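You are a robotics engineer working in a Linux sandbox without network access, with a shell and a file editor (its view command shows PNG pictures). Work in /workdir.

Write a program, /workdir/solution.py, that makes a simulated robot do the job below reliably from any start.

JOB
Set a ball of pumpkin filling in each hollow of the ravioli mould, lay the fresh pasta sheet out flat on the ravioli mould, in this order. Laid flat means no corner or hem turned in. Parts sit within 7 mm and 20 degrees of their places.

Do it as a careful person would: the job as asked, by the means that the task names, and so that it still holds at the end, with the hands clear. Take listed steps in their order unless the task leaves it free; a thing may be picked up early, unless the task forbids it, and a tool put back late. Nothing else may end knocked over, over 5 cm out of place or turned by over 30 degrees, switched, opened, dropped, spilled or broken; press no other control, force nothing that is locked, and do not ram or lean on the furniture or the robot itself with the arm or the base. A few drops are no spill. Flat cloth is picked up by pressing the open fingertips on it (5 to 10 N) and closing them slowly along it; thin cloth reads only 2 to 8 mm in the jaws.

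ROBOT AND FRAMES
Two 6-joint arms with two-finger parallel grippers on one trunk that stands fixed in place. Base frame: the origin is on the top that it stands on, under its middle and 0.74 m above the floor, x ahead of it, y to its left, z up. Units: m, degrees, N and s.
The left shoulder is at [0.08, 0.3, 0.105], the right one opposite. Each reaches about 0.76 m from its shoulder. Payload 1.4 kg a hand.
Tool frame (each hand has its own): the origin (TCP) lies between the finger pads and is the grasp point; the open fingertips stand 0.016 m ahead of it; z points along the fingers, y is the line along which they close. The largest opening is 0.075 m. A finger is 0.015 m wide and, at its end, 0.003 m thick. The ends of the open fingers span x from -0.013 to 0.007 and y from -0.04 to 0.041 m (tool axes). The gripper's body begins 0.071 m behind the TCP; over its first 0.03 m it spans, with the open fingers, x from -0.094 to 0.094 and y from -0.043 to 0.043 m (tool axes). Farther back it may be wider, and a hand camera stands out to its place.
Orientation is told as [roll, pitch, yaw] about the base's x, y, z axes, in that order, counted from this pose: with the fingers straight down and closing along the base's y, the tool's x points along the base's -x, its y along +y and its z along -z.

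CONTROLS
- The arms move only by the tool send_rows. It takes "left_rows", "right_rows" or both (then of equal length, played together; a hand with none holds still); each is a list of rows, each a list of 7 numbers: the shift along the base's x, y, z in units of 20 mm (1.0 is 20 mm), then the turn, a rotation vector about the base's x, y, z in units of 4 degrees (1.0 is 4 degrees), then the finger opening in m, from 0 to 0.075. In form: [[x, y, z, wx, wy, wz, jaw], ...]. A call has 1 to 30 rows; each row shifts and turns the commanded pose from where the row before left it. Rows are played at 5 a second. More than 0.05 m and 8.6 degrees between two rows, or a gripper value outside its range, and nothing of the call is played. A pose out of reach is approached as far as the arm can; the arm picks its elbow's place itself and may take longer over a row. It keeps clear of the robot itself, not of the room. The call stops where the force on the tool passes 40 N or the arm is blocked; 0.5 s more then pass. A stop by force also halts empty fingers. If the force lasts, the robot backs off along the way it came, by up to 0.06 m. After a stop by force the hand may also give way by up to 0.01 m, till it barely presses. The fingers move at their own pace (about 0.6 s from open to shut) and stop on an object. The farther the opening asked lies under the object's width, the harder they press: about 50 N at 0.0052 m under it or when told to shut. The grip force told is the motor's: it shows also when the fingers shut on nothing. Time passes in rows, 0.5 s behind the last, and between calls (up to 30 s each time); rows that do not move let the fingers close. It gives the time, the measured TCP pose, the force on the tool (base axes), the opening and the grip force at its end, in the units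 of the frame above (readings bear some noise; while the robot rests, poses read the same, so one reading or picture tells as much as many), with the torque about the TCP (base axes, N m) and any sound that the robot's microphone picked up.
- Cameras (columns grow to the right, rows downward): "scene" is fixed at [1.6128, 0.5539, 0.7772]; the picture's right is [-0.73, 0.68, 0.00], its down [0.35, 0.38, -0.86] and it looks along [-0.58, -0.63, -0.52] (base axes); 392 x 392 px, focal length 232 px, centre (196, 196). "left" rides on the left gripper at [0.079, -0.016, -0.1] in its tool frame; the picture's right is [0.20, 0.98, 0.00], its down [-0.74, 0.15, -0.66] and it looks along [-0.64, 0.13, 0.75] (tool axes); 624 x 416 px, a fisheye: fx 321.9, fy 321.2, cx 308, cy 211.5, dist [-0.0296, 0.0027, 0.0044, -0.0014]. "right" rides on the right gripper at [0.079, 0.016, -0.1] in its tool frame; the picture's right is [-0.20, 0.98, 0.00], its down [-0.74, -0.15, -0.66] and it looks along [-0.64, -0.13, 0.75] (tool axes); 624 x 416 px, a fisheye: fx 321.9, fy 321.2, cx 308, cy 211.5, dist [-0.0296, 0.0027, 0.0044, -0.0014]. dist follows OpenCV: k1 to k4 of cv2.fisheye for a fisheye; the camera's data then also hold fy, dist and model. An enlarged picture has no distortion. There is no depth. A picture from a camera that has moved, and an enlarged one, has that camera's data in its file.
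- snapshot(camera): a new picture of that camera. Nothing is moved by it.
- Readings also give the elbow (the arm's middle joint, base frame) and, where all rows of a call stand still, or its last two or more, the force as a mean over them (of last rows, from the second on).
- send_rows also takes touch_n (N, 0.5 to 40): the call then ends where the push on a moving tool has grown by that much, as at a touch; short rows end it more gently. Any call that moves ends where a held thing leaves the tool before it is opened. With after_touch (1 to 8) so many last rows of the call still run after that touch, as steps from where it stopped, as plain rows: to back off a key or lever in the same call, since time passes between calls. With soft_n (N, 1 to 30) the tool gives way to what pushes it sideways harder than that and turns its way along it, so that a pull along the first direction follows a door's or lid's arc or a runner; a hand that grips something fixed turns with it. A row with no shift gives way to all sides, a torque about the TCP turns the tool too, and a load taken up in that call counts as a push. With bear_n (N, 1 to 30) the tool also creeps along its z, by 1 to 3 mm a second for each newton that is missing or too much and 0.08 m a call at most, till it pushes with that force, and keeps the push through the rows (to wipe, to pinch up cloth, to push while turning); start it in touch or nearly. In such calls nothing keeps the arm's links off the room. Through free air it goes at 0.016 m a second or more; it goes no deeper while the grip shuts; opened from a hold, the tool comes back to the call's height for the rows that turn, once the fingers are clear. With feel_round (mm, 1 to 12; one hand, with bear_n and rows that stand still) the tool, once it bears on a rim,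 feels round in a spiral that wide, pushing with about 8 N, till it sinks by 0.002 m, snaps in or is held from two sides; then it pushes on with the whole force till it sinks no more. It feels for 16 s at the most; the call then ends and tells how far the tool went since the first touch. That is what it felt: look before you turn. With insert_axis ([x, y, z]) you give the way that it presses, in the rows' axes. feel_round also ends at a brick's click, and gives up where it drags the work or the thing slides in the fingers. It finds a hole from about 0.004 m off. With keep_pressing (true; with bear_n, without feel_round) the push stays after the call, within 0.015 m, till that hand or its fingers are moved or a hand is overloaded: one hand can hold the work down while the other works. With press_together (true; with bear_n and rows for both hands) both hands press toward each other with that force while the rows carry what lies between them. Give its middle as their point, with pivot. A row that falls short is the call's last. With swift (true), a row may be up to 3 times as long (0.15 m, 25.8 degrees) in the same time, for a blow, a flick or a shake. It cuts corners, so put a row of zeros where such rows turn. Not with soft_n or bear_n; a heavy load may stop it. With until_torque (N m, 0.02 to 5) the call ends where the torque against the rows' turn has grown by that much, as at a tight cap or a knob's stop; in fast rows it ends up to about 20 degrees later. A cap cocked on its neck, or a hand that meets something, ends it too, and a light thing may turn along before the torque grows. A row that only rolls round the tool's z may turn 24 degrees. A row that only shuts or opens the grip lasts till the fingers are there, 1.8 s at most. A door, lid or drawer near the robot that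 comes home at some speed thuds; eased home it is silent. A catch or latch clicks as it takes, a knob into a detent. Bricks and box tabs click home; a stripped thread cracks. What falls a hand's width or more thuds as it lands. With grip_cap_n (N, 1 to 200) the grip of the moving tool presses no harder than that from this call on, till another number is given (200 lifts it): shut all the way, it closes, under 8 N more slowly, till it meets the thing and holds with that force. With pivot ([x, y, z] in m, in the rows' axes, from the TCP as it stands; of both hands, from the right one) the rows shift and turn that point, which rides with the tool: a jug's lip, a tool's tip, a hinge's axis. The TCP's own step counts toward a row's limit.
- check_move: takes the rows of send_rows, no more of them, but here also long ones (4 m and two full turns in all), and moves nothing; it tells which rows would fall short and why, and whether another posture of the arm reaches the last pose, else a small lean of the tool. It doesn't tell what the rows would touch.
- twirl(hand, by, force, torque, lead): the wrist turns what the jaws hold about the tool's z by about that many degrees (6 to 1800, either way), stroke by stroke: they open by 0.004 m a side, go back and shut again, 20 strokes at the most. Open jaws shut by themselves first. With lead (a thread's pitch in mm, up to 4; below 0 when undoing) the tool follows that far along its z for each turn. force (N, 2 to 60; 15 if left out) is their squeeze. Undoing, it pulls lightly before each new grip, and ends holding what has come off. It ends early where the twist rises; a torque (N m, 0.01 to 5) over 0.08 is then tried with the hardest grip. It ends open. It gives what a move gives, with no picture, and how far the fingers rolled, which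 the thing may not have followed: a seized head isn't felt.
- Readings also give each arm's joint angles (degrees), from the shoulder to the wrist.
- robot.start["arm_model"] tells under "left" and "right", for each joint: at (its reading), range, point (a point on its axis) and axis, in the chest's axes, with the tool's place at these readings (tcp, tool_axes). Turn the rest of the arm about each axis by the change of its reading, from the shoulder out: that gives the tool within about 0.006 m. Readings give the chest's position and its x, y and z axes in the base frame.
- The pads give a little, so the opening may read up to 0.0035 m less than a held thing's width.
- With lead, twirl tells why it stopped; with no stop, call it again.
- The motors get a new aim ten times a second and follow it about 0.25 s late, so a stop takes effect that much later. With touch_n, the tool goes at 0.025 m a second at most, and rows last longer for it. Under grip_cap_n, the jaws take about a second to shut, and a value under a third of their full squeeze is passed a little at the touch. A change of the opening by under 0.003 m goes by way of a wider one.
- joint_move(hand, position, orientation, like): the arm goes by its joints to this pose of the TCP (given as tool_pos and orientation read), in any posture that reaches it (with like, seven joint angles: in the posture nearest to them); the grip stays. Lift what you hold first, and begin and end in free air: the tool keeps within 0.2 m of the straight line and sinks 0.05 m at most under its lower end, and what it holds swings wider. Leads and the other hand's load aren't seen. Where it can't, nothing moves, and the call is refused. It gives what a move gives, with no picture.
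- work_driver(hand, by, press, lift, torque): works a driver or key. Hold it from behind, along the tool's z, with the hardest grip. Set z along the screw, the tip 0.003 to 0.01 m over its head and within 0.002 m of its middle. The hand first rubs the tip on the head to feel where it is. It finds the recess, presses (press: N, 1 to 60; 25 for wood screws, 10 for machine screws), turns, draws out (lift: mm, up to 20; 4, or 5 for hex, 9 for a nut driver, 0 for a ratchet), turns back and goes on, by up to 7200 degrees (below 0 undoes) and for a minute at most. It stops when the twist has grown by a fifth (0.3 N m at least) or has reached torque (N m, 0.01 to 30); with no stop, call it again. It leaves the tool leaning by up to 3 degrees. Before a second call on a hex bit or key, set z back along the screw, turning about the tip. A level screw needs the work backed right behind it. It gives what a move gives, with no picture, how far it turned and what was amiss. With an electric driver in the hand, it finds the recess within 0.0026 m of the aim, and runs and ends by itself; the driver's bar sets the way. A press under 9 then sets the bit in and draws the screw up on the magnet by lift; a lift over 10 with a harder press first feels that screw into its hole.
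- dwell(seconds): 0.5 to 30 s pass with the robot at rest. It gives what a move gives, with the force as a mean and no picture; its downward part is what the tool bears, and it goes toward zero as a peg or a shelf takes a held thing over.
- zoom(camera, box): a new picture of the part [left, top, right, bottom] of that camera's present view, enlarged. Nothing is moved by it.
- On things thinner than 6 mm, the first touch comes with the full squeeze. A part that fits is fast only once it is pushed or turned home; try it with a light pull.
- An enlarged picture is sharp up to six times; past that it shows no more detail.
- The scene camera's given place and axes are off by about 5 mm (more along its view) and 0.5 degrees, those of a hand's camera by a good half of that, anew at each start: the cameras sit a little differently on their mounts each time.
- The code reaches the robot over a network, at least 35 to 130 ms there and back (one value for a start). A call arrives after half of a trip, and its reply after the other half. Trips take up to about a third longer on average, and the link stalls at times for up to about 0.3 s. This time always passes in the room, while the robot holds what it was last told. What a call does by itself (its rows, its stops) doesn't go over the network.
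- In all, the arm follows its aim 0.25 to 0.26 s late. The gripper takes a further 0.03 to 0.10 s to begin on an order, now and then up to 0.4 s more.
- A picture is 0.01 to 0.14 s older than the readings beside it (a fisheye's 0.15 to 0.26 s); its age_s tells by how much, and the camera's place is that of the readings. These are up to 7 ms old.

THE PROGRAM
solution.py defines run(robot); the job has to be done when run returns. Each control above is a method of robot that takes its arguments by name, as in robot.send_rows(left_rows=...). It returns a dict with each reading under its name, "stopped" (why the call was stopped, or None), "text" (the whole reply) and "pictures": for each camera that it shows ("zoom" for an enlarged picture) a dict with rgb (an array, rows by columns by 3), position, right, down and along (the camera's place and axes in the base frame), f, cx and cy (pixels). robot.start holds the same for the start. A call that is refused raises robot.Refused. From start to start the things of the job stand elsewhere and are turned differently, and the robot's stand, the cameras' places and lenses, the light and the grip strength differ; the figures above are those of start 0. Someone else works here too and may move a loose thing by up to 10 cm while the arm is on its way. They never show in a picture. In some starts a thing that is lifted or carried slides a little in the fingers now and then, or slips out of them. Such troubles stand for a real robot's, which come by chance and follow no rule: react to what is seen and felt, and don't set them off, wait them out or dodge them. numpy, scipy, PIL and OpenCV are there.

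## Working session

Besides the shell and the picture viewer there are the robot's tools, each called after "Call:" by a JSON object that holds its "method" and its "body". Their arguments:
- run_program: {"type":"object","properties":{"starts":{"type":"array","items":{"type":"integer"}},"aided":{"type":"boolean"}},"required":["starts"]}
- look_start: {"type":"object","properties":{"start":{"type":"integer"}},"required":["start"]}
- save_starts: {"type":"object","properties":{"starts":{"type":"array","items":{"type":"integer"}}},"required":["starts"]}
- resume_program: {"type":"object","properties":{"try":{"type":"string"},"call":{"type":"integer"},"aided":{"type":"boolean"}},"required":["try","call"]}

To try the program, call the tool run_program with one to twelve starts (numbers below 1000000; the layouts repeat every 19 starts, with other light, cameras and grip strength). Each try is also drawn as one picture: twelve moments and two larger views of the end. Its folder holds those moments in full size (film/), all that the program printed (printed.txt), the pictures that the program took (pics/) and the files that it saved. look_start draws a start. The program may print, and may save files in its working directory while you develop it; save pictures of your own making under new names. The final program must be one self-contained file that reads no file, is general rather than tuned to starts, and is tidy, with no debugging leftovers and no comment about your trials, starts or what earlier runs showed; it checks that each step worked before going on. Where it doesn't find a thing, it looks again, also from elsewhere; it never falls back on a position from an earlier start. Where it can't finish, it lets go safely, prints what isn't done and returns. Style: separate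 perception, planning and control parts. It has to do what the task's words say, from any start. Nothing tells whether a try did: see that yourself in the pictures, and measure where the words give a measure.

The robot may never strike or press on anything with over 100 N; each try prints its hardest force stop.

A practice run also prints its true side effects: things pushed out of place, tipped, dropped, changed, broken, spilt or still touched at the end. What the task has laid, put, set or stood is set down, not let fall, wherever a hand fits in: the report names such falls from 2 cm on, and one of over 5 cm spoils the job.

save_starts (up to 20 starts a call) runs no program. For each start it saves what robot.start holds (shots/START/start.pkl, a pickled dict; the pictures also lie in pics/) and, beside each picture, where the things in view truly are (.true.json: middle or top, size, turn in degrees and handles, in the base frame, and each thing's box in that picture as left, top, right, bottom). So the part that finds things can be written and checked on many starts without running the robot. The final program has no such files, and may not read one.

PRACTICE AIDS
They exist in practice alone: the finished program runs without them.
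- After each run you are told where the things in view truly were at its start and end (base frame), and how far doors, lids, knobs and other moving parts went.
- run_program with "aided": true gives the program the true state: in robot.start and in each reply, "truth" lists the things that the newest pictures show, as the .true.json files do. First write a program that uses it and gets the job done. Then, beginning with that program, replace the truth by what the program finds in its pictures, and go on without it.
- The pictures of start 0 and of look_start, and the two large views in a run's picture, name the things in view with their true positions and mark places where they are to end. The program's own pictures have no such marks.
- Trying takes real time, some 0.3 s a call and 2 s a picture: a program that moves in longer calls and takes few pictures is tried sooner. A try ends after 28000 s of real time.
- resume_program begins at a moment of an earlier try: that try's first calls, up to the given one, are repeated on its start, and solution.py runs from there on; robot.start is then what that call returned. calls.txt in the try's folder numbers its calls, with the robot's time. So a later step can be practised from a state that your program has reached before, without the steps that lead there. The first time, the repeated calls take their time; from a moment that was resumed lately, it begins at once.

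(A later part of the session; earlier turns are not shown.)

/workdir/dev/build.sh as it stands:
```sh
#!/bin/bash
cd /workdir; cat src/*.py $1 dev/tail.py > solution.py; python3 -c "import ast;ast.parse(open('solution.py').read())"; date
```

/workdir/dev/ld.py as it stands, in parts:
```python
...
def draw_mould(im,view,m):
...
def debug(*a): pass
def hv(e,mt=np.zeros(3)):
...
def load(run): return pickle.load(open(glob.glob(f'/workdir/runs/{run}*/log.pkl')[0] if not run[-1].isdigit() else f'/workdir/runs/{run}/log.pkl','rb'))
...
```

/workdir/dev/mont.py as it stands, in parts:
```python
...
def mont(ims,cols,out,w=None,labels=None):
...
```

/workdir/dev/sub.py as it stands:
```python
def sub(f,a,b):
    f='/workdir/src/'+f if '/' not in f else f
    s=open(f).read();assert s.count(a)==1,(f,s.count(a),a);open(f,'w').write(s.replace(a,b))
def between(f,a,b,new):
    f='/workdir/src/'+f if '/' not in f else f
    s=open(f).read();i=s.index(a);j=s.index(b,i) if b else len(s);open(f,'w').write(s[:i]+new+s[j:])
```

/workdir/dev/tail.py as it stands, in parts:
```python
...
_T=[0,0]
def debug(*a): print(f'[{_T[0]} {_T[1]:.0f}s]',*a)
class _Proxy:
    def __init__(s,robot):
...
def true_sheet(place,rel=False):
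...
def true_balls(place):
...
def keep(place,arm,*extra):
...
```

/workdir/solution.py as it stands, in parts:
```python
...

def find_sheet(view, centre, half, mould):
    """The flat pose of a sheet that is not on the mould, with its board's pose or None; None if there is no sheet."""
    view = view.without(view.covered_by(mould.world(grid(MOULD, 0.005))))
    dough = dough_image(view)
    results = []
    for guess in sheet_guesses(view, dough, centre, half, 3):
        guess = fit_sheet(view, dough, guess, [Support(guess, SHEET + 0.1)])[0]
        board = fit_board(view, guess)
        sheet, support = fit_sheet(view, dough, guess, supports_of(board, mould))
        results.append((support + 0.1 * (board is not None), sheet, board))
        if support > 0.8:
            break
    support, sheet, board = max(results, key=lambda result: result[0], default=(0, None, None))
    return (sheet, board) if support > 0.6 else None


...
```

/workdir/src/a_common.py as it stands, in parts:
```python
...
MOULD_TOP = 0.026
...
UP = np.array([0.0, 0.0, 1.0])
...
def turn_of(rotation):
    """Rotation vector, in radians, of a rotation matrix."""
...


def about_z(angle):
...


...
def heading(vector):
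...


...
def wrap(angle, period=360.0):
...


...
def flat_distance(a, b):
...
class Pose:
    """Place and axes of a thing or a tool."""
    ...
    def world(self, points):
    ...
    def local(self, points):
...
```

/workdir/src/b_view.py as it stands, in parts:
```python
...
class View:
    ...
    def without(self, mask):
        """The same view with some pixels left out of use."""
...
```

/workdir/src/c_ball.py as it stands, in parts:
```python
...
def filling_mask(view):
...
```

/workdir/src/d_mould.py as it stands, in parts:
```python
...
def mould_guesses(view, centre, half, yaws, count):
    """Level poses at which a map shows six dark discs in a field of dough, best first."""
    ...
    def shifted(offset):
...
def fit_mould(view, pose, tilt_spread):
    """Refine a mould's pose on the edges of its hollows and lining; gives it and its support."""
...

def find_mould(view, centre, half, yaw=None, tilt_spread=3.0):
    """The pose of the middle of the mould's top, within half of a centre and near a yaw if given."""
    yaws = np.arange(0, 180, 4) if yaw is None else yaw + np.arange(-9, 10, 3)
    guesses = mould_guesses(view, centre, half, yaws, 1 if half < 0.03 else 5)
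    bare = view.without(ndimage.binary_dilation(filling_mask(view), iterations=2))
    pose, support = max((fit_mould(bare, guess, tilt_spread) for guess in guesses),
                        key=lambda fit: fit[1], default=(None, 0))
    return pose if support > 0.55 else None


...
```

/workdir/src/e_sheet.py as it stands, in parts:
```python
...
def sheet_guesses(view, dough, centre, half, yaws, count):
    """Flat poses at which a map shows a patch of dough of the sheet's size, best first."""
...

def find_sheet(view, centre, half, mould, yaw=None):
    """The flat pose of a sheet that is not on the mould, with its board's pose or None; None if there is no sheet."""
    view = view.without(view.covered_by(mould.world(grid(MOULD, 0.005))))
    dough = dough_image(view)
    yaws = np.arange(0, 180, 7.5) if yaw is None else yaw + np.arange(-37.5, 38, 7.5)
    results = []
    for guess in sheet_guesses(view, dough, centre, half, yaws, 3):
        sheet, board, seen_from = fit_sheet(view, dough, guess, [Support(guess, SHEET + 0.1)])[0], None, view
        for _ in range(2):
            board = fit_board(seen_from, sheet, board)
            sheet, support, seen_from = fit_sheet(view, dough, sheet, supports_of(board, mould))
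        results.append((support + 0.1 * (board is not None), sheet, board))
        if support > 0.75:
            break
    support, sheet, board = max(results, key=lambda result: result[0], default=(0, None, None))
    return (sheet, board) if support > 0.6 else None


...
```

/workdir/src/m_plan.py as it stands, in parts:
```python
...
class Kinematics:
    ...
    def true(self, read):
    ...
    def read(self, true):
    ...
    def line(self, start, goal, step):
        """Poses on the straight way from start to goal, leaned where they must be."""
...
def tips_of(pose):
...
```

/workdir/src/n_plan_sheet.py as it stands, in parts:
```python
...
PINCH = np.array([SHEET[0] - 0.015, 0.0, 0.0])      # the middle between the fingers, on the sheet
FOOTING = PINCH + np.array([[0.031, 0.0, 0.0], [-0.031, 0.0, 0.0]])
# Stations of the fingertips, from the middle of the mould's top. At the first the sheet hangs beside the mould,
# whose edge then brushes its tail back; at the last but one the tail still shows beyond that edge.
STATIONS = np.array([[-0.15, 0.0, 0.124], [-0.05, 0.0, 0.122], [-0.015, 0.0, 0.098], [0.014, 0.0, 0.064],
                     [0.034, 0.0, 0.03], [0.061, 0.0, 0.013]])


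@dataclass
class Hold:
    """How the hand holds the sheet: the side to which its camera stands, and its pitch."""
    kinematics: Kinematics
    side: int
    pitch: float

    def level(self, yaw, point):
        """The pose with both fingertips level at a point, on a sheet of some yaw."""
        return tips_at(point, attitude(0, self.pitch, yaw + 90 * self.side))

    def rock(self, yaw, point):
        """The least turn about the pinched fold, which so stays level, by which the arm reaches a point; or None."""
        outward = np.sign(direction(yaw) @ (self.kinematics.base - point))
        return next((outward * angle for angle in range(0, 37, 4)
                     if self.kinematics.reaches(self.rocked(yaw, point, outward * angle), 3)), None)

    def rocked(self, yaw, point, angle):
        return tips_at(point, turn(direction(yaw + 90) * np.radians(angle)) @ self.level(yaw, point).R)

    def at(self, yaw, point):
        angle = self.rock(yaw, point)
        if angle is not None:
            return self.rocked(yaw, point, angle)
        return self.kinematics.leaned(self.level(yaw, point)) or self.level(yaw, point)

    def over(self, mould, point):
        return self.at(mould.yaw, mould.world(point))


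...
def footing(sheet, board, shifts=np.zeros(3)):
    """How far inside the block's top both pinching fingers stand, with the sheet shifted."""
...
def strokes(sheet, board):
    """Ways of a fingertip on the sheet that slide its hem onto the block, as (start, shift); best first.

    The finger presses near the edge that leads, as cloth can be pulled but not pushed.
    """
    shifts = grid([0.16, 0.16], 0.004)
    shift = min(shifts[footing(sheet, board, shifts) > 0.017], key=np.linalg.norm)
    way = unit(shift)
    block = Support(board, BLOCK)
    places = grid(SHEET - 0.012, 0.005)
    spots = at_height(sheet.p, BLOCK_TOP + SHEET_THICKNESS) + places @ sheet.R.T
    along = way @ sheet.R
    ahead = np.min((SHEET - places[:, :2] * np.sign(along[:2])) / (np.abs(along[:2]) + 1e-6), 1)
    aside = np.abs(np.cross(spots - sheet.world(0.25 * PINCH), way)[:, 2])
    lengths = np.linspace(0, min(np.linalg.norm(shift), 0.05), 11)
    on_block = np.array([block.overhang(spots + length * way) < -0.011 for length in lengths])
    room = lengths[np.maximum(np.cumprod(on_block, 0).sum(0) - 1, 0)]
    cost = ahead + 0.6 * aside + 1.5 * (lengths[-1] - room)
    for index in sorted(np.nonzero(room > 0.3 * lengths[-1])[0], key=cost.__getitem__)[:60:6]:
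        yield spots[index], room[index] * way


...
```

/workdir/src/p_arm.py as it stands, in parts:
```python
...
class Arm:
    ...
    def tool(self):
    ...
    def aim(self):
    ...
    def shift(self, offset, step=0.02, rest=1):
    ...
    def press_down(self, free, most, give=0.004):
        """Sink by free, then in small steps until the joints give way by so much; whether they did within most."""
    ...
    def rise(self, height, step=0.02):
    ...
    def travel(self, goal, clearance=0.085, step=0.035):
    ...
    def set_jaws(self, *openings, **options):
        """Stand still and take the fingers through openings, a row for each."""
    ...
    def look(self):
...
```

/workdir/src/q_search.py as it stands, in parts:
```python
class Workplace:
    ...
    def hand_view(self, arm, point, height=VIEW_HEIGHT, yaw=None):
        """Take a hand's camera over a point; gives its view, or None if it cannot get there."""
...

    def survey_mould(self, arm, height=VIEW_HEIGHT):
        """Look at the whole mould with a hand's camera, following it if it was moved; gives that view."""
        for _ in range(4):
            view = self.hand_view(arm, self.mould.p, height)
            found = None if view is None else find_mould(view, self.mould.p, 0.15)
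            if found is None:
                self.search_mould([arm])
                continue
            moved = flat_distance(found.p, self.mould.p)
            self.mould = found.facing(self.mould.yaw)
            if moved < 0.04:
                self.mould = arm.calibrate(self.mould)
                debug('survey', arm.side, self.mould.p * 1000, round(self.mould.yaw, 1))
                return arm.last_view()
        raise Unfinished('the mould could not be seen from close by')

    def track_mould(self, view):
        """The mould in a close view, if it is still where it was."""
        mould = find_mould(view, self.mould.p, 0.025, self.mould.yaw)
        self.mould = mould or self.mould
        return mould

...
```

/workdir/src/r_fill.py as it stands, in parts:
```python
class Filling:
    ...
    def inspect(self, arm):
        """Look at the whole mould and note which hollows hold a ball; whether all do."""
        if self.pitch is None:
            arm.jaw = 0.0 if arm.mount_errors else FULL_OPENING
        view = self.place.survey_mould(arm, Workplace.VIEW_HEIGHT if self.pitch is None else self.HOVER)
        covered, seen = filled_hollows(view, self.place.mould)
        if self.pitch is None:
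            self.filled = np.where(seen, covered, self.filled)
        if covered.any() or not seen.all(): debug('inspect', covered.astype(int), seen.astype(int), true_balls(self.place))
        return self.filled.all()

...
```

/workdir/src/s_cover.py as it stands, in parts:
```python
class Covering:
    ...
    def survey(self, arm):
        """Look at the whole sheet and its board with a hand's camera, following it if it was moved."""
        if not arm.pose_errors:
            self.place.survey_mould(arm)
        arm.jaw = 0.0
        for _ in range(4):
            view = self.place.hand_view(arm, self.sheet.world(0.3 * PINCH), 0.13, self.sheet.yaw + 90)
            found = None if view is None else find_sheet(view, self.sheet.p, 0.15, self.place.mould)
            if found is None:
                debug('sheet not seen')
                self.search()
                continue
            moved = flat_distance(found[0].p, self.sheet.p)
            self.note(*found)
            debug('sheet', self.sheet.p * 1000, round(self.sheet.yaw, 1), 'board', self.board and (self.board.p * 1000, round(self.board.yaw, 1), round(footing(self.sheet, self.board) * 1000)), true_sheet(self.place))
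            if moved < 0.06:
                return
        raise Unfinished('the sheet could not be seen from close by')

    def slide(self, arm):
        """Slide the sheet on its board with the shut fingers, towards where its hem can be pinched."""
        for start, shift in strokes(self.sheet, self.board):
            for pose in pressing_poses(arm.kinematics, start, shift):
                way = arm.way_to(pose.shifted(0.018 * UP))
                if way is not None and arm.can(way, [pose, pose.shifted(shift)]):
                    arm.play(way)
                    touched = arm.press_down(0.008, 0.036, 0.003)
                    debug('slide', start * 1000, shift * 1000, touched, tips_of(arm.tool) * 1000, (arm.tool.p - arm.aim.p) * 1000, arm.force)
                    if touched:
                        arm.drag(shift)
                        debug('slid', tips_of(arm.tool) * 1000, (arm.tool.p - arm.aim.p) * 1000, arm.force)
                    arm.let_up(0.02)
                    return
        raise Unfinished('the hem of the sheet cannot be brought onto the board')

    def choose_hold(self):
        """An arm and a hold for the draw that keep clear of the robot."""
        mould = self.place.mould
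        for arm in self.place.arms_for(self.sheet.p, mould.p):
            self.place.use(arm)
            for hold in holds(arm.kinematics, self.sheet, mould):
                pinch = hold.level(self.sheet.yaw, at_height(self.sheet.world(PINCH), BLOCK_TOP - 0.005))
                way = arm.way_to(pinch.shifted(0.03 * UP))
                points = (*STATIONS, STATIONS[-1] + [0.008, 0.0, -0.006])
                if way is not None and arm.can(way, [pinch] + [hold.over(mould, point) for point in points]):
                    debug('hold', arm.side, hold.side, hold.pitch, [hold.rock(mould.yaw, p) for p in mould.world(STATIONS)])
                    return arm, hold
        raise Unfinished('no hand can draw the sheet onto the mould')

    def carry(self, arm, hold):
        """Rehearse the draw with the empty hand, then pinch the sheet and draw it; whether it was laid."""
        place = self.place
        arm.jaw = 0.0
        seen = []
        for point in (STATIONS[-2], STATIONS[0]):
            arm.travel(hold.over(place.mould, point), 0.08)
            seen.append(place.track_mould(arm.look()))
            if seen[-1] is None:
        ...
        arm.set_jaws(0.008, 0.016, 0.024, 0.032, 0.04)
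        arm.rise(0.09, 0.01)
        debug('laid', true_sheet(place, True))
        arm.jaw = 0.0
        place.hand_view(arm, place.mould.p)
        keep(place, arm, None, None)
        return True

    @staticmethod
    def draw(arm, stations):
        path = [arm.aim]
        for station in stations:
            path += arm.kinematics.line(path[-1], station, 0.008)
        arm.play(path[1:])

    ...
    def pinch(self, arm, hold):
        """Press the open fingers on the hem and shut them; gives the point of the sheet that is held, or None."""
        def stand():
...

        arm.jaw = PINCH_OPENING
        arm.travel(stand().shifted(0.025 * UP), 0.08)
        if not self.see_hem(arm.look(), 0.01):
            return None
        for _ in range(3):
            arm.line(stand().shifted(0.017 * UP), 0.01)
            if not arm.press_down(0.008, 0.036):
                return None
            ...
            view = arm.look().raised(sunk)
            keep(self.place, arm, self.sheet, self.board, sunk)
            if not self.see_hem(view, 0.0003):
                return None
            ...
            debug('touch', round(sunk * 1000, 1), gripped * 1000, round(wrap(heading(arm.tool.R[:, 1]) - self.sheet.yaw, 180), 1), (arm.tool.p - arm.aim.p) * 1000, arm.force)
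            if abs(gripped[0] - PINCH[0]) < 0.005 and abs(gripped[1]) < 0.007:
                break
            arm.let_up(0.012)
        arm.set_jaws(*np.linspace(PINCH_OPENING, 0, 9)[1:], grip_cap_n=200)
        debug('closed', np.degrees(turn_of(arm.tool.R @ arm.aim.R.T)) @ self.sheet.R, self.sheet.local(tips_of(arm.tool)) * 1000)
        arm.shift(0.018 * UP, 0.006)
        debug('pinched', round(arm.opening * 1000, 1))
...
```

```bash
cd /workdir; cat dev/t4.py dev/t5.py dev/mont.py; cat runs/018_start12/printed.txt | tail -60; python3 -c "
import json
for t in json.load(open('shots/0/pics/000_scene.true.json'))['things']: 
    if 'ball' not in t['name']: print(t)
print(json.load(open('shots/0/pics/000_scene.true.json')).keys())"
```

```text
exec(open('/workdir/dev/ld.py').read())
ims=[];labs=[]
for run,sel in (('019_start9',None),('018_start12',None)):
    L=load(run);T0=truth_of(int(run.split('start')[1]));m=tpose(th(T0,'ravioli mould')[0],MOULD_TOP)
    for i,e in enumerate(L):
        s=th(e['truth'] or [],'fresh pasta sheet')
        if e['cam']=='scene' or not s or e['p'][2]<0.12 or flat_distance(e['p'],s[0]['centre'])>0.15 or e['w']>0.002 or flat_distance(m.p,s[0]['centre'])<0.2: continue
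        v=hv(e);f=find_sheet(v,np.array(s[0]['centre']),0.15,m)
        im=e['pic']['rgb'].copy()
        if f:
            draw(im,v,drape(f[0].world(rectangle_outline(SHEET,0.008)[0]),supports_of(f[1],m)))
            if f[1]: draw(im,v,f[1].world(rectangle_outline(BLOCK,0.008)[0]),(0,255,0))
        ims.append(im);labs.append(f'{run} {i}')
mont(ims[:9],3,'pics/m.png',320,labs)
exec(open('/workdir/dev/ld.py').read())
ims=[];labs=[]
for run in sys.argv[1:]:
    L=load(run);M=None
    for i,e in enumerate(L):
        T=e['truth'] or []
        for t in th(T,'ravioli mould'):
            if 'centre' in t: TM=tpose(t,MOULD_TOP)
        x=e.get('extra')
        if not x or len(x)!=2: continue
        v=hv(e);grip=None
        if x[0] is not None: M=Pose(*x[0]);m=M;grip=m.local(tips_of(Pose(*e['true'])))-x[1]
        else: m=M
        t0=time.time();s,area=sheet_on_mould(v,m,grip);dt=time.time()-t0
        S=th(T,'fresh pasta sheet')[0];tm=TM.facing(m.yaw);C=tm.local(np.array(S['own_corners']));tail=C[np.argsort(C[:,0])[:2]];tail=tail[np.argsort(tail[:,1])]
        print(run,i,'tail' if grip is not None else 'laid','est',s.p[:2]*1000,round(s.yaw),'tail',s.world([-LAID[0],0,0])[:2]*1000,'true tail',tail.mean(0)[:2]*1000,round(heading(tail[1]-tail[0])-90),'centre',tm.local(np.array(S['centre']))[:2]*1000,round(area*1e6),round(dt,1))
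        im=e['pic']['rgb'].copy();draw(im,v,drape(m.world(s.world(rectangle_outline(LAID,0.008)[0])),[Support(m,MOULD)]))
        cells,c=cover_map(v,m,0.001);c=((c+1)*127).astype(np.uint8)[::-1]
        ims+=[im,np.dstack([c]*3)];labs+=[f'{run} {i}','']
ims=[np.hstack([a,cv2.resize(b,(416,416))]) for a,b in zip(ims[::2],ims[1::2])]
mont(ims[:12],2,'pics/m.png',280,labs[::2])
import sys,pickle,numpy as np,cv2
def mont(ims,cols,out,w=None,labels=None):
    if w: ims=[cv2.resize(i,(int(w*i.shape[1]/i.shape[0]),w),interpolation=cv2.INTER_AREA if w<i.shape[0] else cv2.INTER_CUBIC) for i in ims]
    H=max(i.shape[0] for i in ims);W=max(i.shape[1] for i in ims)
    rows=(len(ims)+cols-1)//cols
    M=np.zeros((H*rows,W*cols,3),np.uint8)
    for k,i in enumerate(ims):
        if i.ndim==2: i=np.dstack([i]*3)
        i=np.ascontiguousarray(i)
        if labels: cv2.putText(i,str(labels[k]),(3,14),0,0.5,(0,255,255),1)
        M[(k//cols)*H:(k//cols)*H+i.shape[0],(k%cols)*W:(k%cols)*W+i.shape[1]]=i
    cv2.imwrite(out,M[:,:,::-1])
if __name__=='__main__':
    L=pickle.load(open(sys.argv[1]+'/log.pkl','rb'))
    cols=int(sys.argv[2]);w=int(sys.argv[3])
    idx=list(range(len(L)))
    if len(sys.argv)>4: idx=eval(sys.argv[4])
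    mont([L[i]['pic']['rgb'].copy() for i in idx],cols,'/workdir/pics/m.png',w,[f"{i} {L[i]['tag']}" for i in idx])
[6 162s] survey left [376.1  90.3  26. ] 36.0
[10 173s] sheet [596.4 286.8  20. ] -129.5 board (array([571.4, 342.6,  28. ]), 25.3, -61) TRUE [597,287,16] -135.2 hem [532,222,12] board [578,351] 18.0
[19 184s] slide [571.2 327.   29.4] [-9.8 49.   0. ] True [571.2 328.4  31.1] [0.2 1.5 4.3] [4.1 0.7 6.7]
[21 188s] slid [566.6 381.1  31.9] [ 7.5 -7.1  4.9] [-1.  -3.   2.1]
[27 194s] sheet [576.8 329.4  20. ] -142.6 board (array([568.2, 348.5,  28. ]), 21.6, -4) TRUE [582,328,25] -148.5 hem [504,280,15] board [578,351] 18.0
[40 205s] slide [627.2 386.9  29.4] [12. 28.  0.] True [628.2 387.4  29.6] [1.  0.4 2.7] [4.2 0.7 3. ]
[41 208s] slid [643.4 418.3  29.8] [2.9 0.5 2.8] [-4.2 -0.3 -0.8]
[45 212s] sheet [583.1 335.2  20. ] -142.1 board (array([570.9, 349.7,  28. ]), 21.6, -2) TRUE [587,333,26] -148.0 hem [508,283,15] board [578,351] 18.0
[54 225s] slide [576.5 368.1  29.4] [ 4. 24.  0.] True [577.8 366.5  31.3] [ 1.3 -1.4  4.4] [-5.  -0.8  2.1]
[55 227s] slid [585.8 391.7  31.7] [ 4.7 -3.1  4.7] [-4.5 -2.9  2.2]
[59 234s] sheet [586.7 353.7  20. ] -153.0 board (array([576.3, 350.7,  28. ]), -158.5, 5) TRUE [591,351,28] -156.7 hem [506,314,20] board [578,351] 18.0
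[67 247s] slide [655.9 372.1  29.4] [10.8  3.6  0. ] True [659.3 373.6  33.9] [3.1 1.5 4.4] [0.5 0.9 4.9]
[68 248s] slid [673.2 378.5  34. ] [3.4 1.9 4.4] [-6.  -1.4  2.4]
[72 256s] sheet [602.4 357.4  20. ] -151.7 board (array([577.9, 351.6,  28. ]), 21.9, 20) TRUE [607,352,28] -156.9 hem [520,316,18] board [578,351] 18.0
[74 256s] hold left 1 -20 [np.float64(0.0), np.float64(0.0), np.float64(0.0), np.float64(0.0), np.float64(0.0), np.float64(0.0)]
[80 268s] rehearsal: mould not seen [-0.1  0.   0.1]
[83 271s] survey left [378.7  92.1  25.9] -143.9
[86 275s] sheet [602.5 357.1  20. ] -151.9 board (array([578.5, 351.1,  28. ]), 21.8, 19) TRUE [607,352,28] -156.9 hem [520,316,18] board [578,351] 18.0
[88 275s] hold left 1 -16 [np.float64(8.0), np.float64(0.0), np.float64(0.0), np.float64(0.0), np.float64(0.0), np.float64(0.0)]
[97 288s]    hem [ 0.1 -2.1  0. ] -0.8 0.44
[104 294s]    hem [-0.9 -2.3  0. ] -0.3 0.43
[104 294s] touch -1.8 [79.3  0.3 11.2] 2.4 [0.4 2.9 2.8] [3.7 0.3 5.7]
[105 298s] closed [ 0.1 -0.3  1.8] [75.7  2.2 10.8]
[106 300s] pinched 2.9
[108 306s] entry TRUE [-158,4,63] [[-115,56,113],[-191,65,-25],[-165,-62,-23],[-125,-46,123]] 0.27 2.9
[109 306s] mould now [-2.3 -1.1 -2. ] landing [ -0.4 -17.   -2.2]
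[111 310s] edge TRUE [-72,10,64] [[-20,66,115],[-112,70,-23],[-109,-59,-12],[-27,-42,125]] 0.42
[114 314s] tail [30.1 -3.  29.1] TRUE [-26,0,13] [[64,57,19],[-117,61,-8],[-108,-68,-3],[60,-49,31]] 0.9 2.9
[117 322s] back TRUE [-149,5,62] [[-113,58,112],[-130,69,-25],[-139,-60,-24],[-122,-47,122]] 0.18
[119 325s] edge TRUE [-75,21,61] [[-23,77,112],[-115,83,-25],[-109,-47,-18],[-30,-31,122]] 0.41
[122 330s] tail [29.7 -1.3 30.2] TRUE [-24,4,13] [[66,57,22],[-113,69,-7],[-110,-60,-5],[59,-49,31]] 0.89 2.9
[126 335s] laid TRUE [0,4,7] [[92,71,1],[-97,63,1],[-86,-65,2],[93,-49,1]] 0.97
{'name': 'ravioli mould', 'centre': [0.407, 0.087, 0.013], 'size': [0.2, 0.14, 0.026], 'yaw': 40.0, 'tilt': 0, 'foot_top_z': [0.0, 0.026], 'box': [273, 194, 305, 217]}
{'name': 'fresh pasta sheet', 'centre': [0.596, 0.286, 0.023], 'corners': [[0.577, 0.172, 0.026], [0.704, 0.307, 0.001], [0.618, 0.396, 0.03], [0.488, 0.267, 0.026]], 'top_z': 0.03, 'own_corners': [[0.577, 0.172, 0.026], [0.704, 0.307, 0.001], [0.618, 0.396, 0.03], [0.488, 0.267, 0.026]], 'lies_open': 0.99, 'box': [288, 221, 328, 250]}
{'name': 'ravioli mould', 'top': [0.407, 0.087, 0.026], 'size': [0.192, 0.132], 'yaw': 40.0}
{'name': 'pasta board', 'centre': [0.566, 0.305, 0.014], 'size': [0.23, 0.15, 0.028], 'yaw': 81.0, 'tilt': 0, 'foot_top_z': [0.0, 0.028], 'box': [284, 219, 343, 256]}
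{'name': 'white platter', 'centre': [0.169, -0.124, 0.006], 'size': [0.24, 0.17, 0.012], 'yaw': 46.0, 'tilt': 0, 'foot_top_z': [0.0, 0.012], 'box': [262, 174, 293, 191]}
dict_keys(['time_s', 'things'])
```

```bash
cd /workdir; python3 dev/t4.py; python3 - <<'E'
exec(open('/workdir/dev/ld.py').read())
L=load('018_start12');a=L[26]['pic']['rgb'];print([ (i,e['cam'],e['tag']) for i,e in enumerate(L)])
L2=load('016_start4');print([ (i,e['cam'],e['tag']) for i,e in enumerate(L2)])
ims=[L[26]['pic']['rgb'].copy()]+[e['pic']['rgb'].copy() for e in L2 if e['cam']!='scene'][-1:]
mont(ims,2,'pics/n.png',560)
E
```

```text
[(0, 'scene', 'c1 0s'), (1, 'left', 'c6 162s'), (2, 'scene', 'c7 162s'), (3, 'left', 'c10 173s'), (4, 'left', 'c27 194s'), (5, 'left', 'c45 212s'), (6, 'left', 'c59 234s'), (7, 'left', 'c72 256s'), (8, 'left', 'c77 264s'), (9, 'left', 'c80 268s'), (10, 'left', 'c83 271s'), (11, 'left', 'c86 275s'), (12, 'left', 'c91 282s'), (13, 'left', 'c94 285s'), (14, 'left', 'c97 288s'), (15, 'left', 'c104 294s'), (16, 'scene', 'c108 306s'), (17, 'left', 'c109 306s'), (18, 'scene', 'c111 310s'), (19, 'left', 'c113 314s'), (20, 'scene', 'c114 314s'), (21, 'scene', 'c117 322s'), (22, 'scene', 'c119 325s'), (23, 'left', 'c121 330s'), (24, 'scene', 'c122 330s'), (25, 'scene', 'c126 335s'), (26, 'left', 'c129 337s')]
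[(0, 'scene', 'c1 0s'), (1, 'left', 'c6 153s'), (2, 'scene', 'c7 153s'), (3, 'scene', 'c8 153s'), (4, 'scene', 'c9 153s'), (5, 'scene', 'c10 153s'), (6, 'scene', 'c11 153s'), (7, 'scene', 'c12 153s'), (8, 'left', 'c15 164s'), (9, 'left', 'c18 174s'), (10, 'left', 'c23 179s'), (11, 'left', 'c26 182s'), (12, 'left', 'c29 185s'), (13, 'left', 'c36 191s'), (14, 'scene', 'c40 202s'), (15, 'left', 'c41 202s'), (16, 'scene', 'c43 206s'), (17, 'left', 'c44 206s'), (18, 'scene', 'c46 208s'), (19, 'left', 'c47 208s'), (20, 'scene', 'c49 210s'), (21, 'left', 'c50 210s'), (22, 'scene', 'c53 215s'), (23, 'left', 'c56 217s'), (24, 'left', 'c59 219s')]
```

View /workdir/pics/m.png

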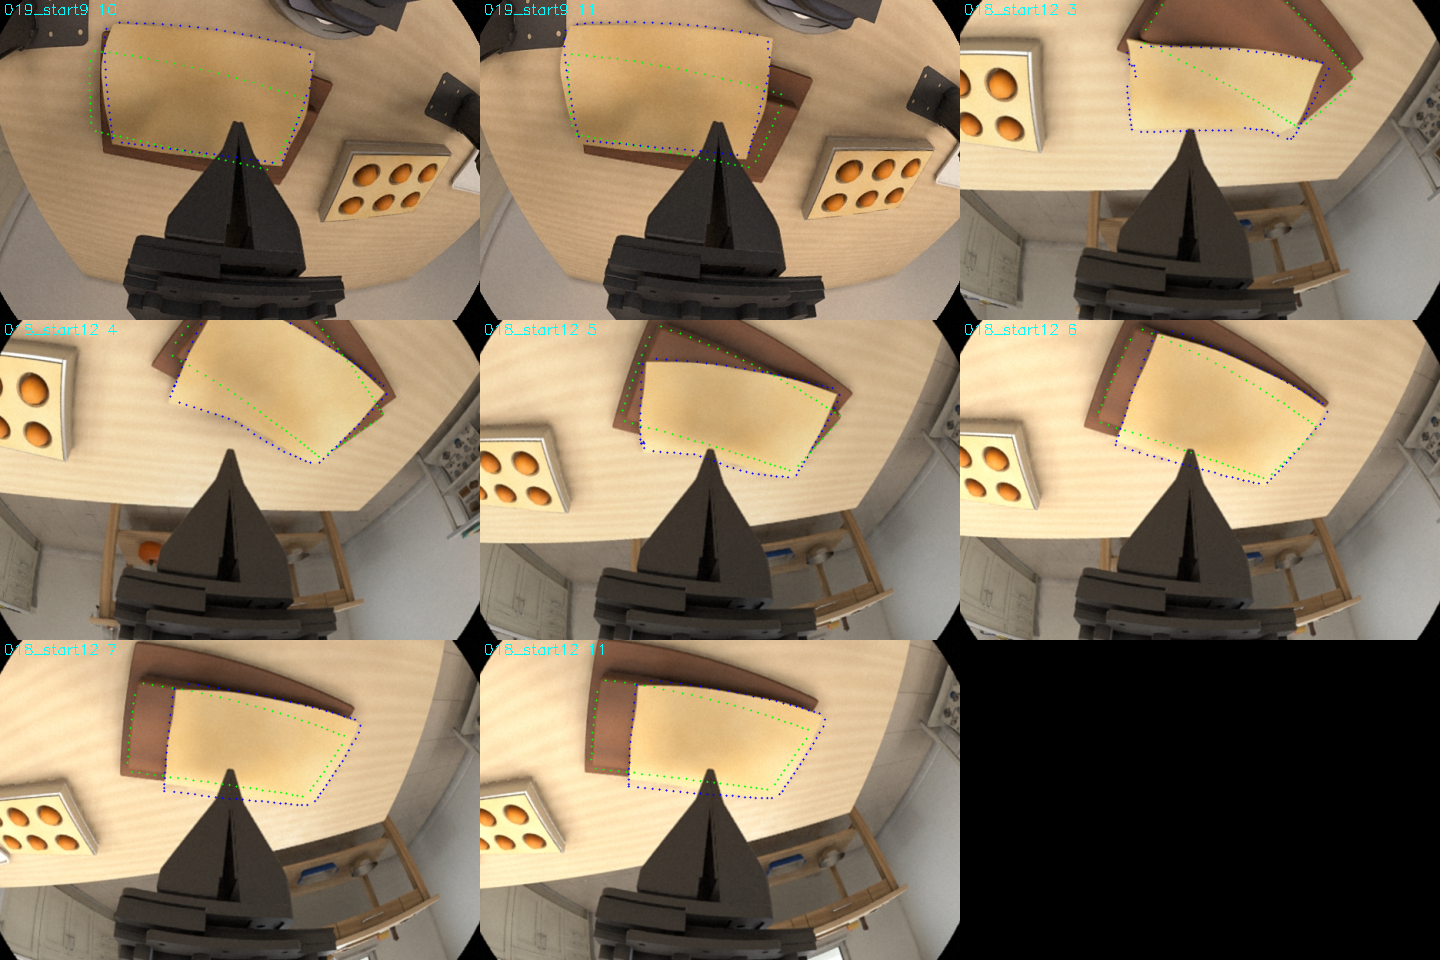

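View /workdir/pics/n.png

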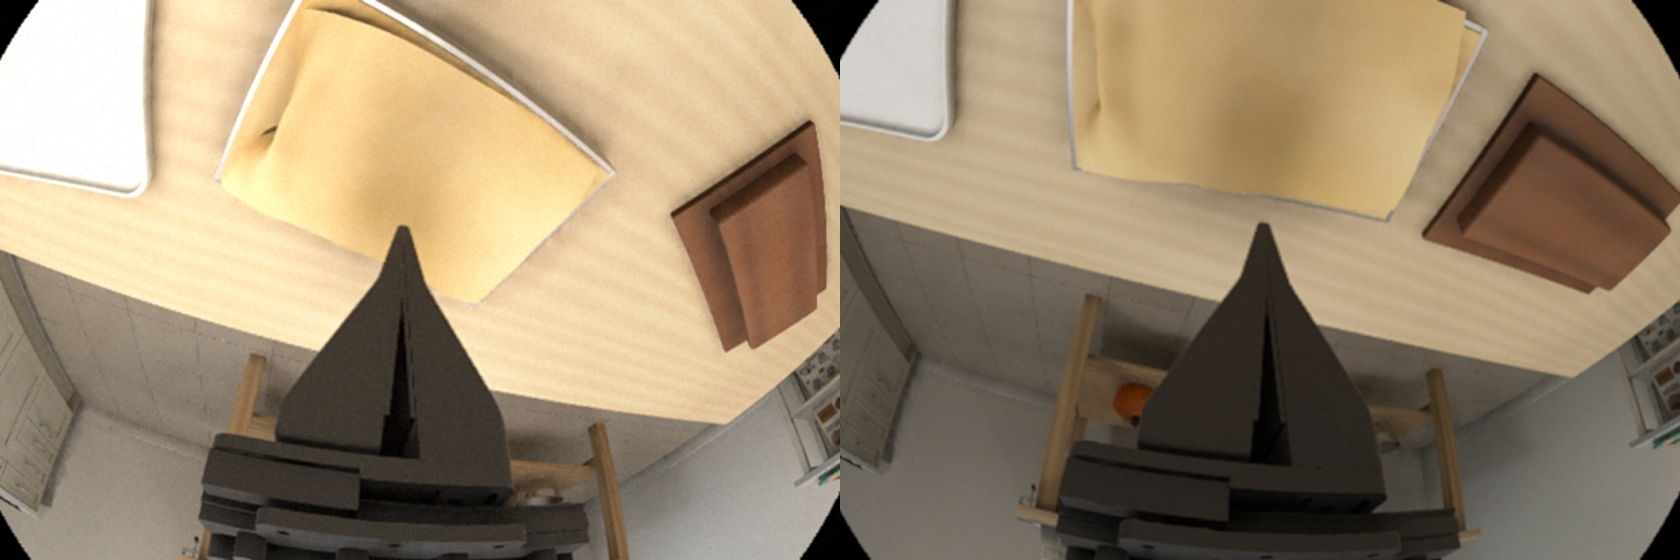

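```bash
cd /workdir; python3 - <<'E'
exec(open('/workdir/dev/ld.py').read())
L=load('018_start12');ims=[];labs=[]
c=np.array([0.376,0.09,0.026])
for i in (8,9,12,13,17,19):
    e=L[i];v=hv(e);im=e['pic']['rgb'].copy()
    g=mould_guesses(v,c,0.05,36+np.arange(-12,13,3),5)
    bare=v.without(ndimage.binary_dilation(filling_mask(v),iterations=2))
    fits=[fit_mould(bare,x,3.0) for x in g]
    print(i,[(x.p[:2]*1000,round(x.yaw)) for x in g],[(f.p*1000,round(f.yaw,1),round(s,2)) for f,s in fits])
    if fits: draw_mould(im,v,max(fits,key=lambda f:f[1])[0])
    ims.append(im);labs.append(i)
mont(ims,3,'pics/m.png',330,labs)
E
```

```text
8 [(array([368.,  94.]), 36), (array([419., 130.]), 36), (array([326.,  58.]), 39), (array([335., 139.]), 33), (array([407.,  43.]), 39)] [(array([371.2,  92.5,  24. ]), 35.7, 0.9), (array([422.6, 127.5,  19.2]), 34.8, -0.12), (array([320.8,  56.2,  25.6]), 35.9, -0.05), (array([336.9, 140.2,  29.1]), 35.9, -0.12), (array([407.5,  41.9,  24.1]), 35.5, 0.05)]
9 [(array([383.,  76.]), 36), (array([329.,  40.]), 33), (array([425., 109.]), 36), (array([347., 124.]), 36), (array([419.,  40.]), 39)] [(array([380.2,  78. ,  29.6]), 35.6, 0.46), (array([329.8,  41. ,  29.9]), 35.8, 0.07), (array([430.7, 108.5,  21.8]), 35.0, -0.33), (array([347., 124.,  26.]), 36.0, 0.0), (array([419.,  40.,  26.]), 39.0, 0.0)]
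12 [(array([371.,  94.]), 36), (array([419., 127.]), 30), (array([326.,  58.]), 36), (array([338., 139.]), 36), (array([410.,  43.]), 39)] [(array([372. ,  92.1,  25.4]), 35.9, 0.92), (array([423.4, 127.3,  20.9]), 34.8, -0.09), (array([321.6,  55.9,  27. ]), 35.8, 0.01), (array([337.3, 140.5,  29.8]), 35.7, -0.08), (array([408.4,  41.7,  25.6]), 35.7, 0.08)]
13 [(array([383.,  79.]), 36), (array([332.,  40.]), 36), (array([425., 115.]), 36), (array([347., 127.]), 36), (array([419.,  40.]), 39)] [(array([381.6,  78.2,  27.5]), 35.8, 0.72), (array([330.6,  38.3,  24.8]), 35.1, 0.11), (array([431.4, 108.6,  19.4]), 36.1, -0.19), (array([347., 127.,  26.]), 36.0, 0.0), (array([417.3,  26.2,  21.8]), 35.2, -0.35)]
17 [(array([389.,  79.]), 36), (array([338.,  46.]), 33), (array([356., 127.]), 36), (array([425., 115.]), 39), (array([416.,  40.]), 36)] [(array([382.8,  80.5,  25.6]), 35.7, 0.54), (array([338.,  46.,  26.]), 33.0, 0.0), (array([356., 127.,  26.]), 36.0, 0.0), (array([433.3, 109.2,  13.1]), 35.3, -0.16), (array([418.4,  28.3,  19.4]), 35.0, -0.36)]
19 [] []
```

View /workdir/pics/m.png

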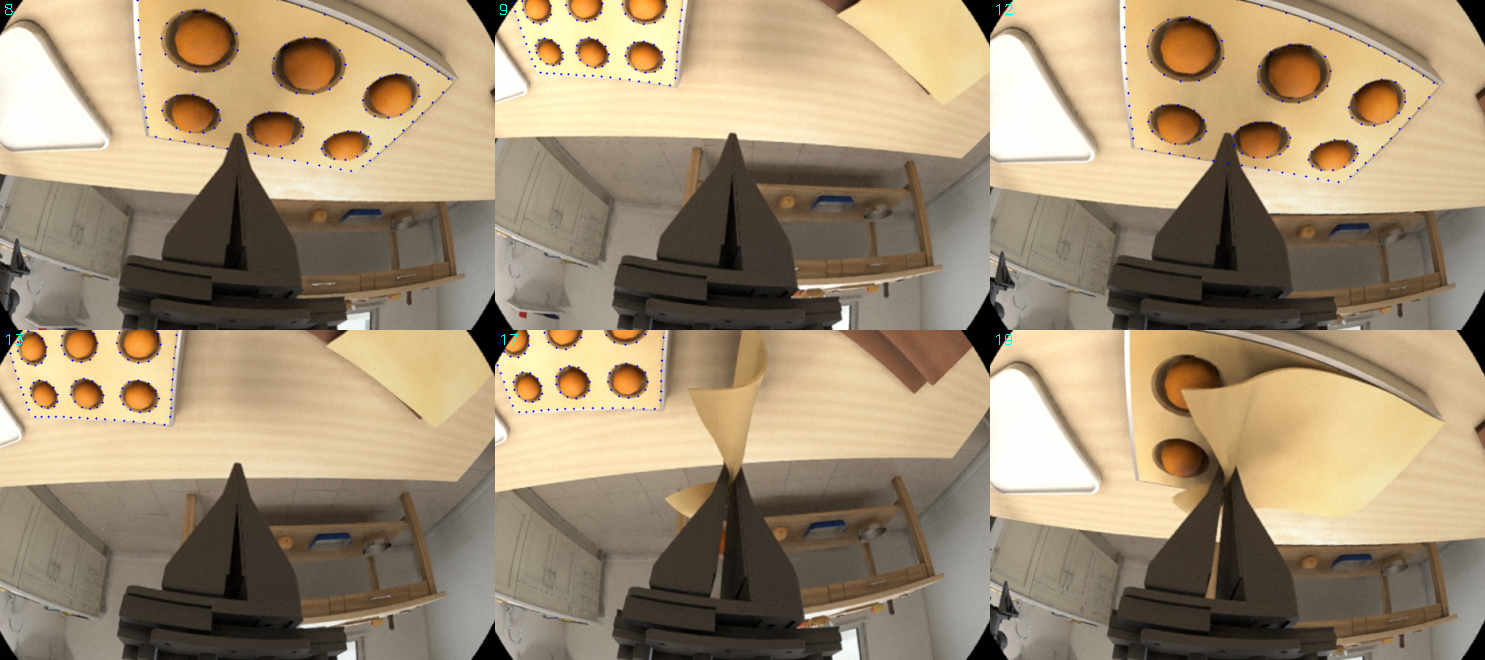

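```bash
cd /workdir; cp -r src dev/src_v2; python3 - <<'E'
exec(open('dev/sub.py').read())
sub('e_sheet.py',"def find_sheet(view, centre, half, mould, yaw=None):","def find_sheet(view, centre, half, mould):")
sub('e_sheet.py',"""    yaws = np.arange(0, 180, 7.5) if yaw is None else yaw + np.arange(-37.5, 38, 7.5)
""","")
sub('e_sheet.py',"sheet_guesses(view, dough, centre, half, yaws, 3)","sheet_guesses(view, dough, centre, half, np.arange(0, 180, 7.5), 3)")
sub('d_mould.py',"def find_mould(view, centre, half, yaw=None, tilt_spread=3.0):","def find_mould(view, centre, half, yaw=None, tilt_spread=3.0, least=0.55):")
sub('d_mould.py',"support > 0.55 else","support > least else")
sub('n_plan_sheet.py',"""# Stations of the fingertips, from the middle of the mould's top. At the first the sheet hangs beside the mould,
# whose edge then brushes its tail back; at the last but one the tail still shows beyond that edge.
""","""# Stations of the fingertips, from the middle of the mould's top. At the first the sheet hangs beside the mould,
# whose edge then brushes its tail back.
""")
sub('n_plan_sheet.py',"""[0.061, 0.0, 0.013]])
""","""[0.061, 0.0, 0.013]])
SIGHTINGS = np.array([[-0.06, 0.0, 0.028], [0.061, 0.0, 0.028]])      # where the empty hand measures that way
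""")
sub('n_plan_sheet.py',"""    pitch: float

""","""    pitch: float
    skew: float = 0.0        # how much more yaw its camera sees in things than the way of the hand bears out

""")
sub('n_plan_sheet.py',"""        return self.at(mould.yaw, mould.world(point))
""","""        return self.at(mould.yaw + self.skew, mould.world(point))


def lane(tips, moulds):
    \"\"\"The mould's pose as the fingertips' readings have it, from how it was seen with them at two places.\"\"\"
    first, last = (mould.local(point) for mould, point in zip(moulds, tips))
    axes = about_z(heading(tips[1] - tips[0]) - heading(last - first))
    return Pose(tips[1] - axes @ last, axes)
""")
sub('n_plan_sheet.py',"""    shift = min(shifts[footing(sheet, board, shifts) > 0.017], key=np.linalg.norm)
""","""    shift = shifts[np.argmin(np.linalg.norm(shifts, axis=1) + (footing(sheet, board, shifts) < 0.017))]
""")
sub('q_search.py',"""    def survey_mould(self, arm, height=VIEW_HEIGHT):""","""    def survey_mould(self, arm, height=VIEW_HEIGHT, across=False):""")
sub('q_search.py',"""self.hand_view(arm, self.mould.p, height)
""","""self.hand_view(arm, self.mould.p, height, self.mould.yaw + 90 if across else None)
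""")
sub('q_search.py',"find_mould(view, self.mould.p, 0.025, self.mould.yaw)","find_mould(view, self.mould.p, 0.028, self.mould.yaw)")
sub('s_cover.py',"pose.shifted(0.018 * UP))","pose.shifted(0.026 * UP))")
sub('s_cover.py',"arm.press_down(0.008, 0.036, 0.003)","arm.press_down(0.012, 0.048, 0.003)")
between('s_cover.py',"    def carry(","    @staticmethod\n    def draw",'''    def rehearse(self, arm, hold):
        """Go over the mould with the empty hand; gives the mould's pose for the draw, or None if it has moved."""
        arm.jaw = 0.0
        tips, moulds = [], []
        for point in SIGHTINGS:
            arm.travel(hold.over(self.place.mould, point), MOULD_TOP + 0.04, 0.02)
            moulds.append(self.place.track_mould(arm.look()))
            tips.append(tips_of(arm.tool))
            if moulds[-1] is None:
                debug('rehearsal: mould not seen', point)
                return None
        mould = lane(tips, moulds)
        hold.skew = wrap(moulds[1].yaw - mould.yaw)
        debug('lane', mould.p * 1000, round(mould.yaw, 1), 'skew', round(hold.skew, 1), mould.local(tips[0]) * 1000 - moulds[0].local(tips[0]) * 1000)
        return mould if abs(hold.skew) < 9 and flat_distance(mould.local(tips[0]), moulds[0].local(tips[0])) < 0.006 else None

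    def carry(self, arm, hold):
        """Pinch the sheet and draw it over the mould; whether it was laid."""
        place = self.place
        mould = self.rehearse(arm, hold)
        place.survey_mould(arm, across=True)
        if mould is None:
            return False
        outlook, seen = arm.aim, place.mould
        keep(place, arm, 'reference', seen)
        gripped = self.pinch(arm, hold)
        if gripped is None:
            return False
        offset = (gripped - PINCH) * [1, 1, 0]
        path = [hold.over(mould, point + offset) for point in STATIONS]
        self.draw(arm, [hold.at(self.sheet.yaw, tips_of(arm.aim) + 0.04 * UP), path[0]])
        debug('entry', true_sheet(place, True), round(arm.opening * 1000, 1))
        arm.look()
        self.draw(arm, path[1:-1])
        arm.look()
        debug('tail', mould.local(tips_of(arm.tool)) * 1000, true_sheet(place, True), round(arm.opening * 1000, 1))
        self.draw(arm, path[-1:])
        debug('end', (mould.local(tips_of(arm.tool)) - offset) * 1000)
        arm.set_jaws(0.008, 0.016, 0.024, 0.032, 0.04)
        arm.rise(0.09, 0.01)
        arm.jaw = 0.0
        arm.travel(outlook)
        arm.look()
        keep(place, arm, 'laid', seen)
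        debug('laid', true_sheet(place, True), true_balls(place))
        return True

''')
sub('s_cover.py',"stand().shifted(0.025 * UP), 0.08)","stand().shifted(0.028 * UP), 0.08)")
sub('s_cover.py',"""arm.line(stand().shifted(0.017 * UP), 0.01)
            if not arm.press_down(0.008, 0.036):""","""arm.line(stand().shifted(0.022 * UP), 0.01)
            if not arm.press_down(0.01, 0.045):""")
sub('s_cover.py',"""            keep(self.place, arm, self.sheet, self.board, sunk)
""","""            keep(self.place, arm, 'touch', self.sheet, self.board, sunk)
""")
sub('s_cover.py',"""        debug('closed', np.degrees(turn_of(arm.tool.R @ arm.aim.R.T)) @ self.sheet.R, self.sheet.local(tips_of(arm.tool)) * 1000)
""","")
sub('s_cover.py',"[hold.rock(mould.yaw, p) for p in mould.world(STATIONS)]","[int(hold.rock(mould.yaw, p) or 0) for p in mould.world(STATIONS)]")
sub('s_cover.py',"""debug('sheet', self.sheet.p * 1000, round(self.sheet.yaw, 1), 'board', self.board and (self.board.p * 1000, round(self.board.yaw, 1), round(footing(self.sheet, self.board) * 1000)), true_sheet(self.place))""","""debug('sheet', self.sheet.p[:2] * 1000, round(self.sheet.yaw, 1), 'footing', self.board and round(footing(self.sheet, self.board) * 1000), true_sheet(self.place)[:26])""")
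sub('s_cover.py',"""debug('slide', start * 1000, shift * 1000, touched, tips_of(arm.tool) * 1000, (arm.tool.p - arm.aim.p) * 1000, arm.force)""","""debug('slide', shift[:2] * 1000, touched, (tips_of(arm.tool) - start) * 1000)""")
sub('s_cover.py',"""                        debug('slid', tips_of(arm.tool) * 1000, (arm.tool.p - arm.aim.p) * 1000, arm.force)
""","")
sub('s_cover.py',""", (arm.tool.p - arm.aim.p) * 1000, arm.force)
            if abs(gripped""",""")
            if abs(gripped""")
sub('r_fill.py',"if covered.any() or not seen.all(): debug","if 0 < covered.sum() < 6 or not seen.all(): debug")
E
dev/build.sh dev/xs.py
```

```text
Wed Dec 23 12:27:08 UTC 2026
```

Call:
{"method": "resume_program", "body": {"try": "017_start9", "call": 172, "aided": true}}

```text
start 9: the program ran to its end; ended at 288 s after 92 calls; force stops 0; side effects: none; picture: runs/020_start9/film.png
truly, at the start (base frame, m): ravioli mould middle [0.213, 0.207, 0.013], turned -80.0 degrees; pumpkin filling ball middle [0.09, 0.589, 0.018], turned -87.0 degrees; pumpkin filling ball middle [0.092, 0.518, 0.018], turned -134.0 degrees; pumpkin filling ball middle [0.085, 0.453, 0.018], turned 105.0 degrees; pumpkin filling ball middle [0.165, 0.581, 0.018], turned 172.0 degrees; pumpkin filling ball middle [0.165, 0.518, 0.018], turned 51.0 degrees; pumpkin filling ball middle [0.159, 0.452, 0.018], turned -95.0 degrees; fresh pasta sheet middle [0.131, -0.075, 0.023], its own corners [[0.07, 0.02, 0.001], [0.072, -0.17, 0.003], [0.193, -0.166, 0.029], [0.193, 0.018, 0.029]], 99% lying open; ravioli mould top [0.213, 0.207, 0.026], turned -80.0 degrees; pasta board middle [0.162, -0.072, 0.014], turned -94.0 degrees; white platter middle [0.126, 0.518,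 0.006], turned -92.0 degrees
truly, at the end (base frame, m): ravioli mould middle [0.213, 0.207, 0.013], turned -80.0 degrees; fresh pasta sheet middle [0.211, 0.211, 0.033], its own corners [[0.132, 0.293, 0.027], [0.167, 0.106, 0.027], [0.291, 0.135, 0.028], [0.251, 0.308, 0.027]], 96% lying open; ravioli mould top [0.213, 0.207, 0.026], turned -80.0 degrees; white platter middle [0.126, 0.518, 0.006], turned -92.0 degrees
[6 162s] survey left [214.6 209.2  26. ] 99.5
[23 194s] sheet [135.3 -75.9] 91.0 footing -16 TRUE [131,-75,23] 90.3 hem
[30 203s] slide [  4. -36.] True [-1.2  1.1 12.2]
[36 213s] sheet [ 137.3 -116. ] 93.1 footing 7 TRUE [133,-116,23] 92.2 he
[43 222s] slide [12.  0.] True [-0.8  2.2 10.5]
[49 231s] sheet [ 143.9 -118.7] 90.7 footing 19 TRUE [143,-115,25] 91.1 he
[51 231s] hold left -1 0 [4, 4, 0, 0, 0, 0]
[57 243s] lane [214.1 208.8  28.8] 101.2 skew -1.5 [ 0.6 -0.   1.6]
[60 245s] survey left [214.5 209.9  27.8] 99.6
[63 250s]    hem [ 5.  -2.9  0. ] -0.5 0.99
[71 257s]    hem [-1.   3.9  0. ] -0.1 1.0
[71 257s] touch -5.8 [81.4 -0.4 15.2] 0.5
[73 262s] pinched 3.0
[75 268s] entry TRUE [-159,-3,63] [[-121,59,112],[-226,30,-6],[-149,-69,-23],[-123,-51,128]] 0.31 3.0
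[80 275s] tail [35.9  1.9 28.9] TRUE [-21,1,14] [[68,56,19],[-113,61,-5],[-103,-68,-1],[60,-50,35]] 0.89 3.0
[81 277s] end [60.7  2.  12.7]
[87 282s] laid TRUE [4,1,7] [[99,65,1],[-91,63,1],[-84,-64,2],[93,-55,1]] 0.96 -0,1,z21,t0 -2,-0,z21,t0 -0,0,z21,t0 -1,1,z21,t0 -1,-0,z21,t0 -1,-0,z21,t0
```

```bash
cd /workdir; python3 - <<'E'
exec(open('dev/sub.py').read())
# quieter: detailed lines go to a file, short ones are printed
sub('dev/tail.py',"def debug(*a): print(f'[{_T[0]} {_T[1]:.0f}s]',*a)","def debug(*a):\n    with open('dbg.txt','a') as f: print(f'[{_T[0]} {_T[1]:.0f}s]',*a,file=f)")
E
dev/build.sh
```

```text
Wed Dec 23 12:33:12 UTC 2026
```

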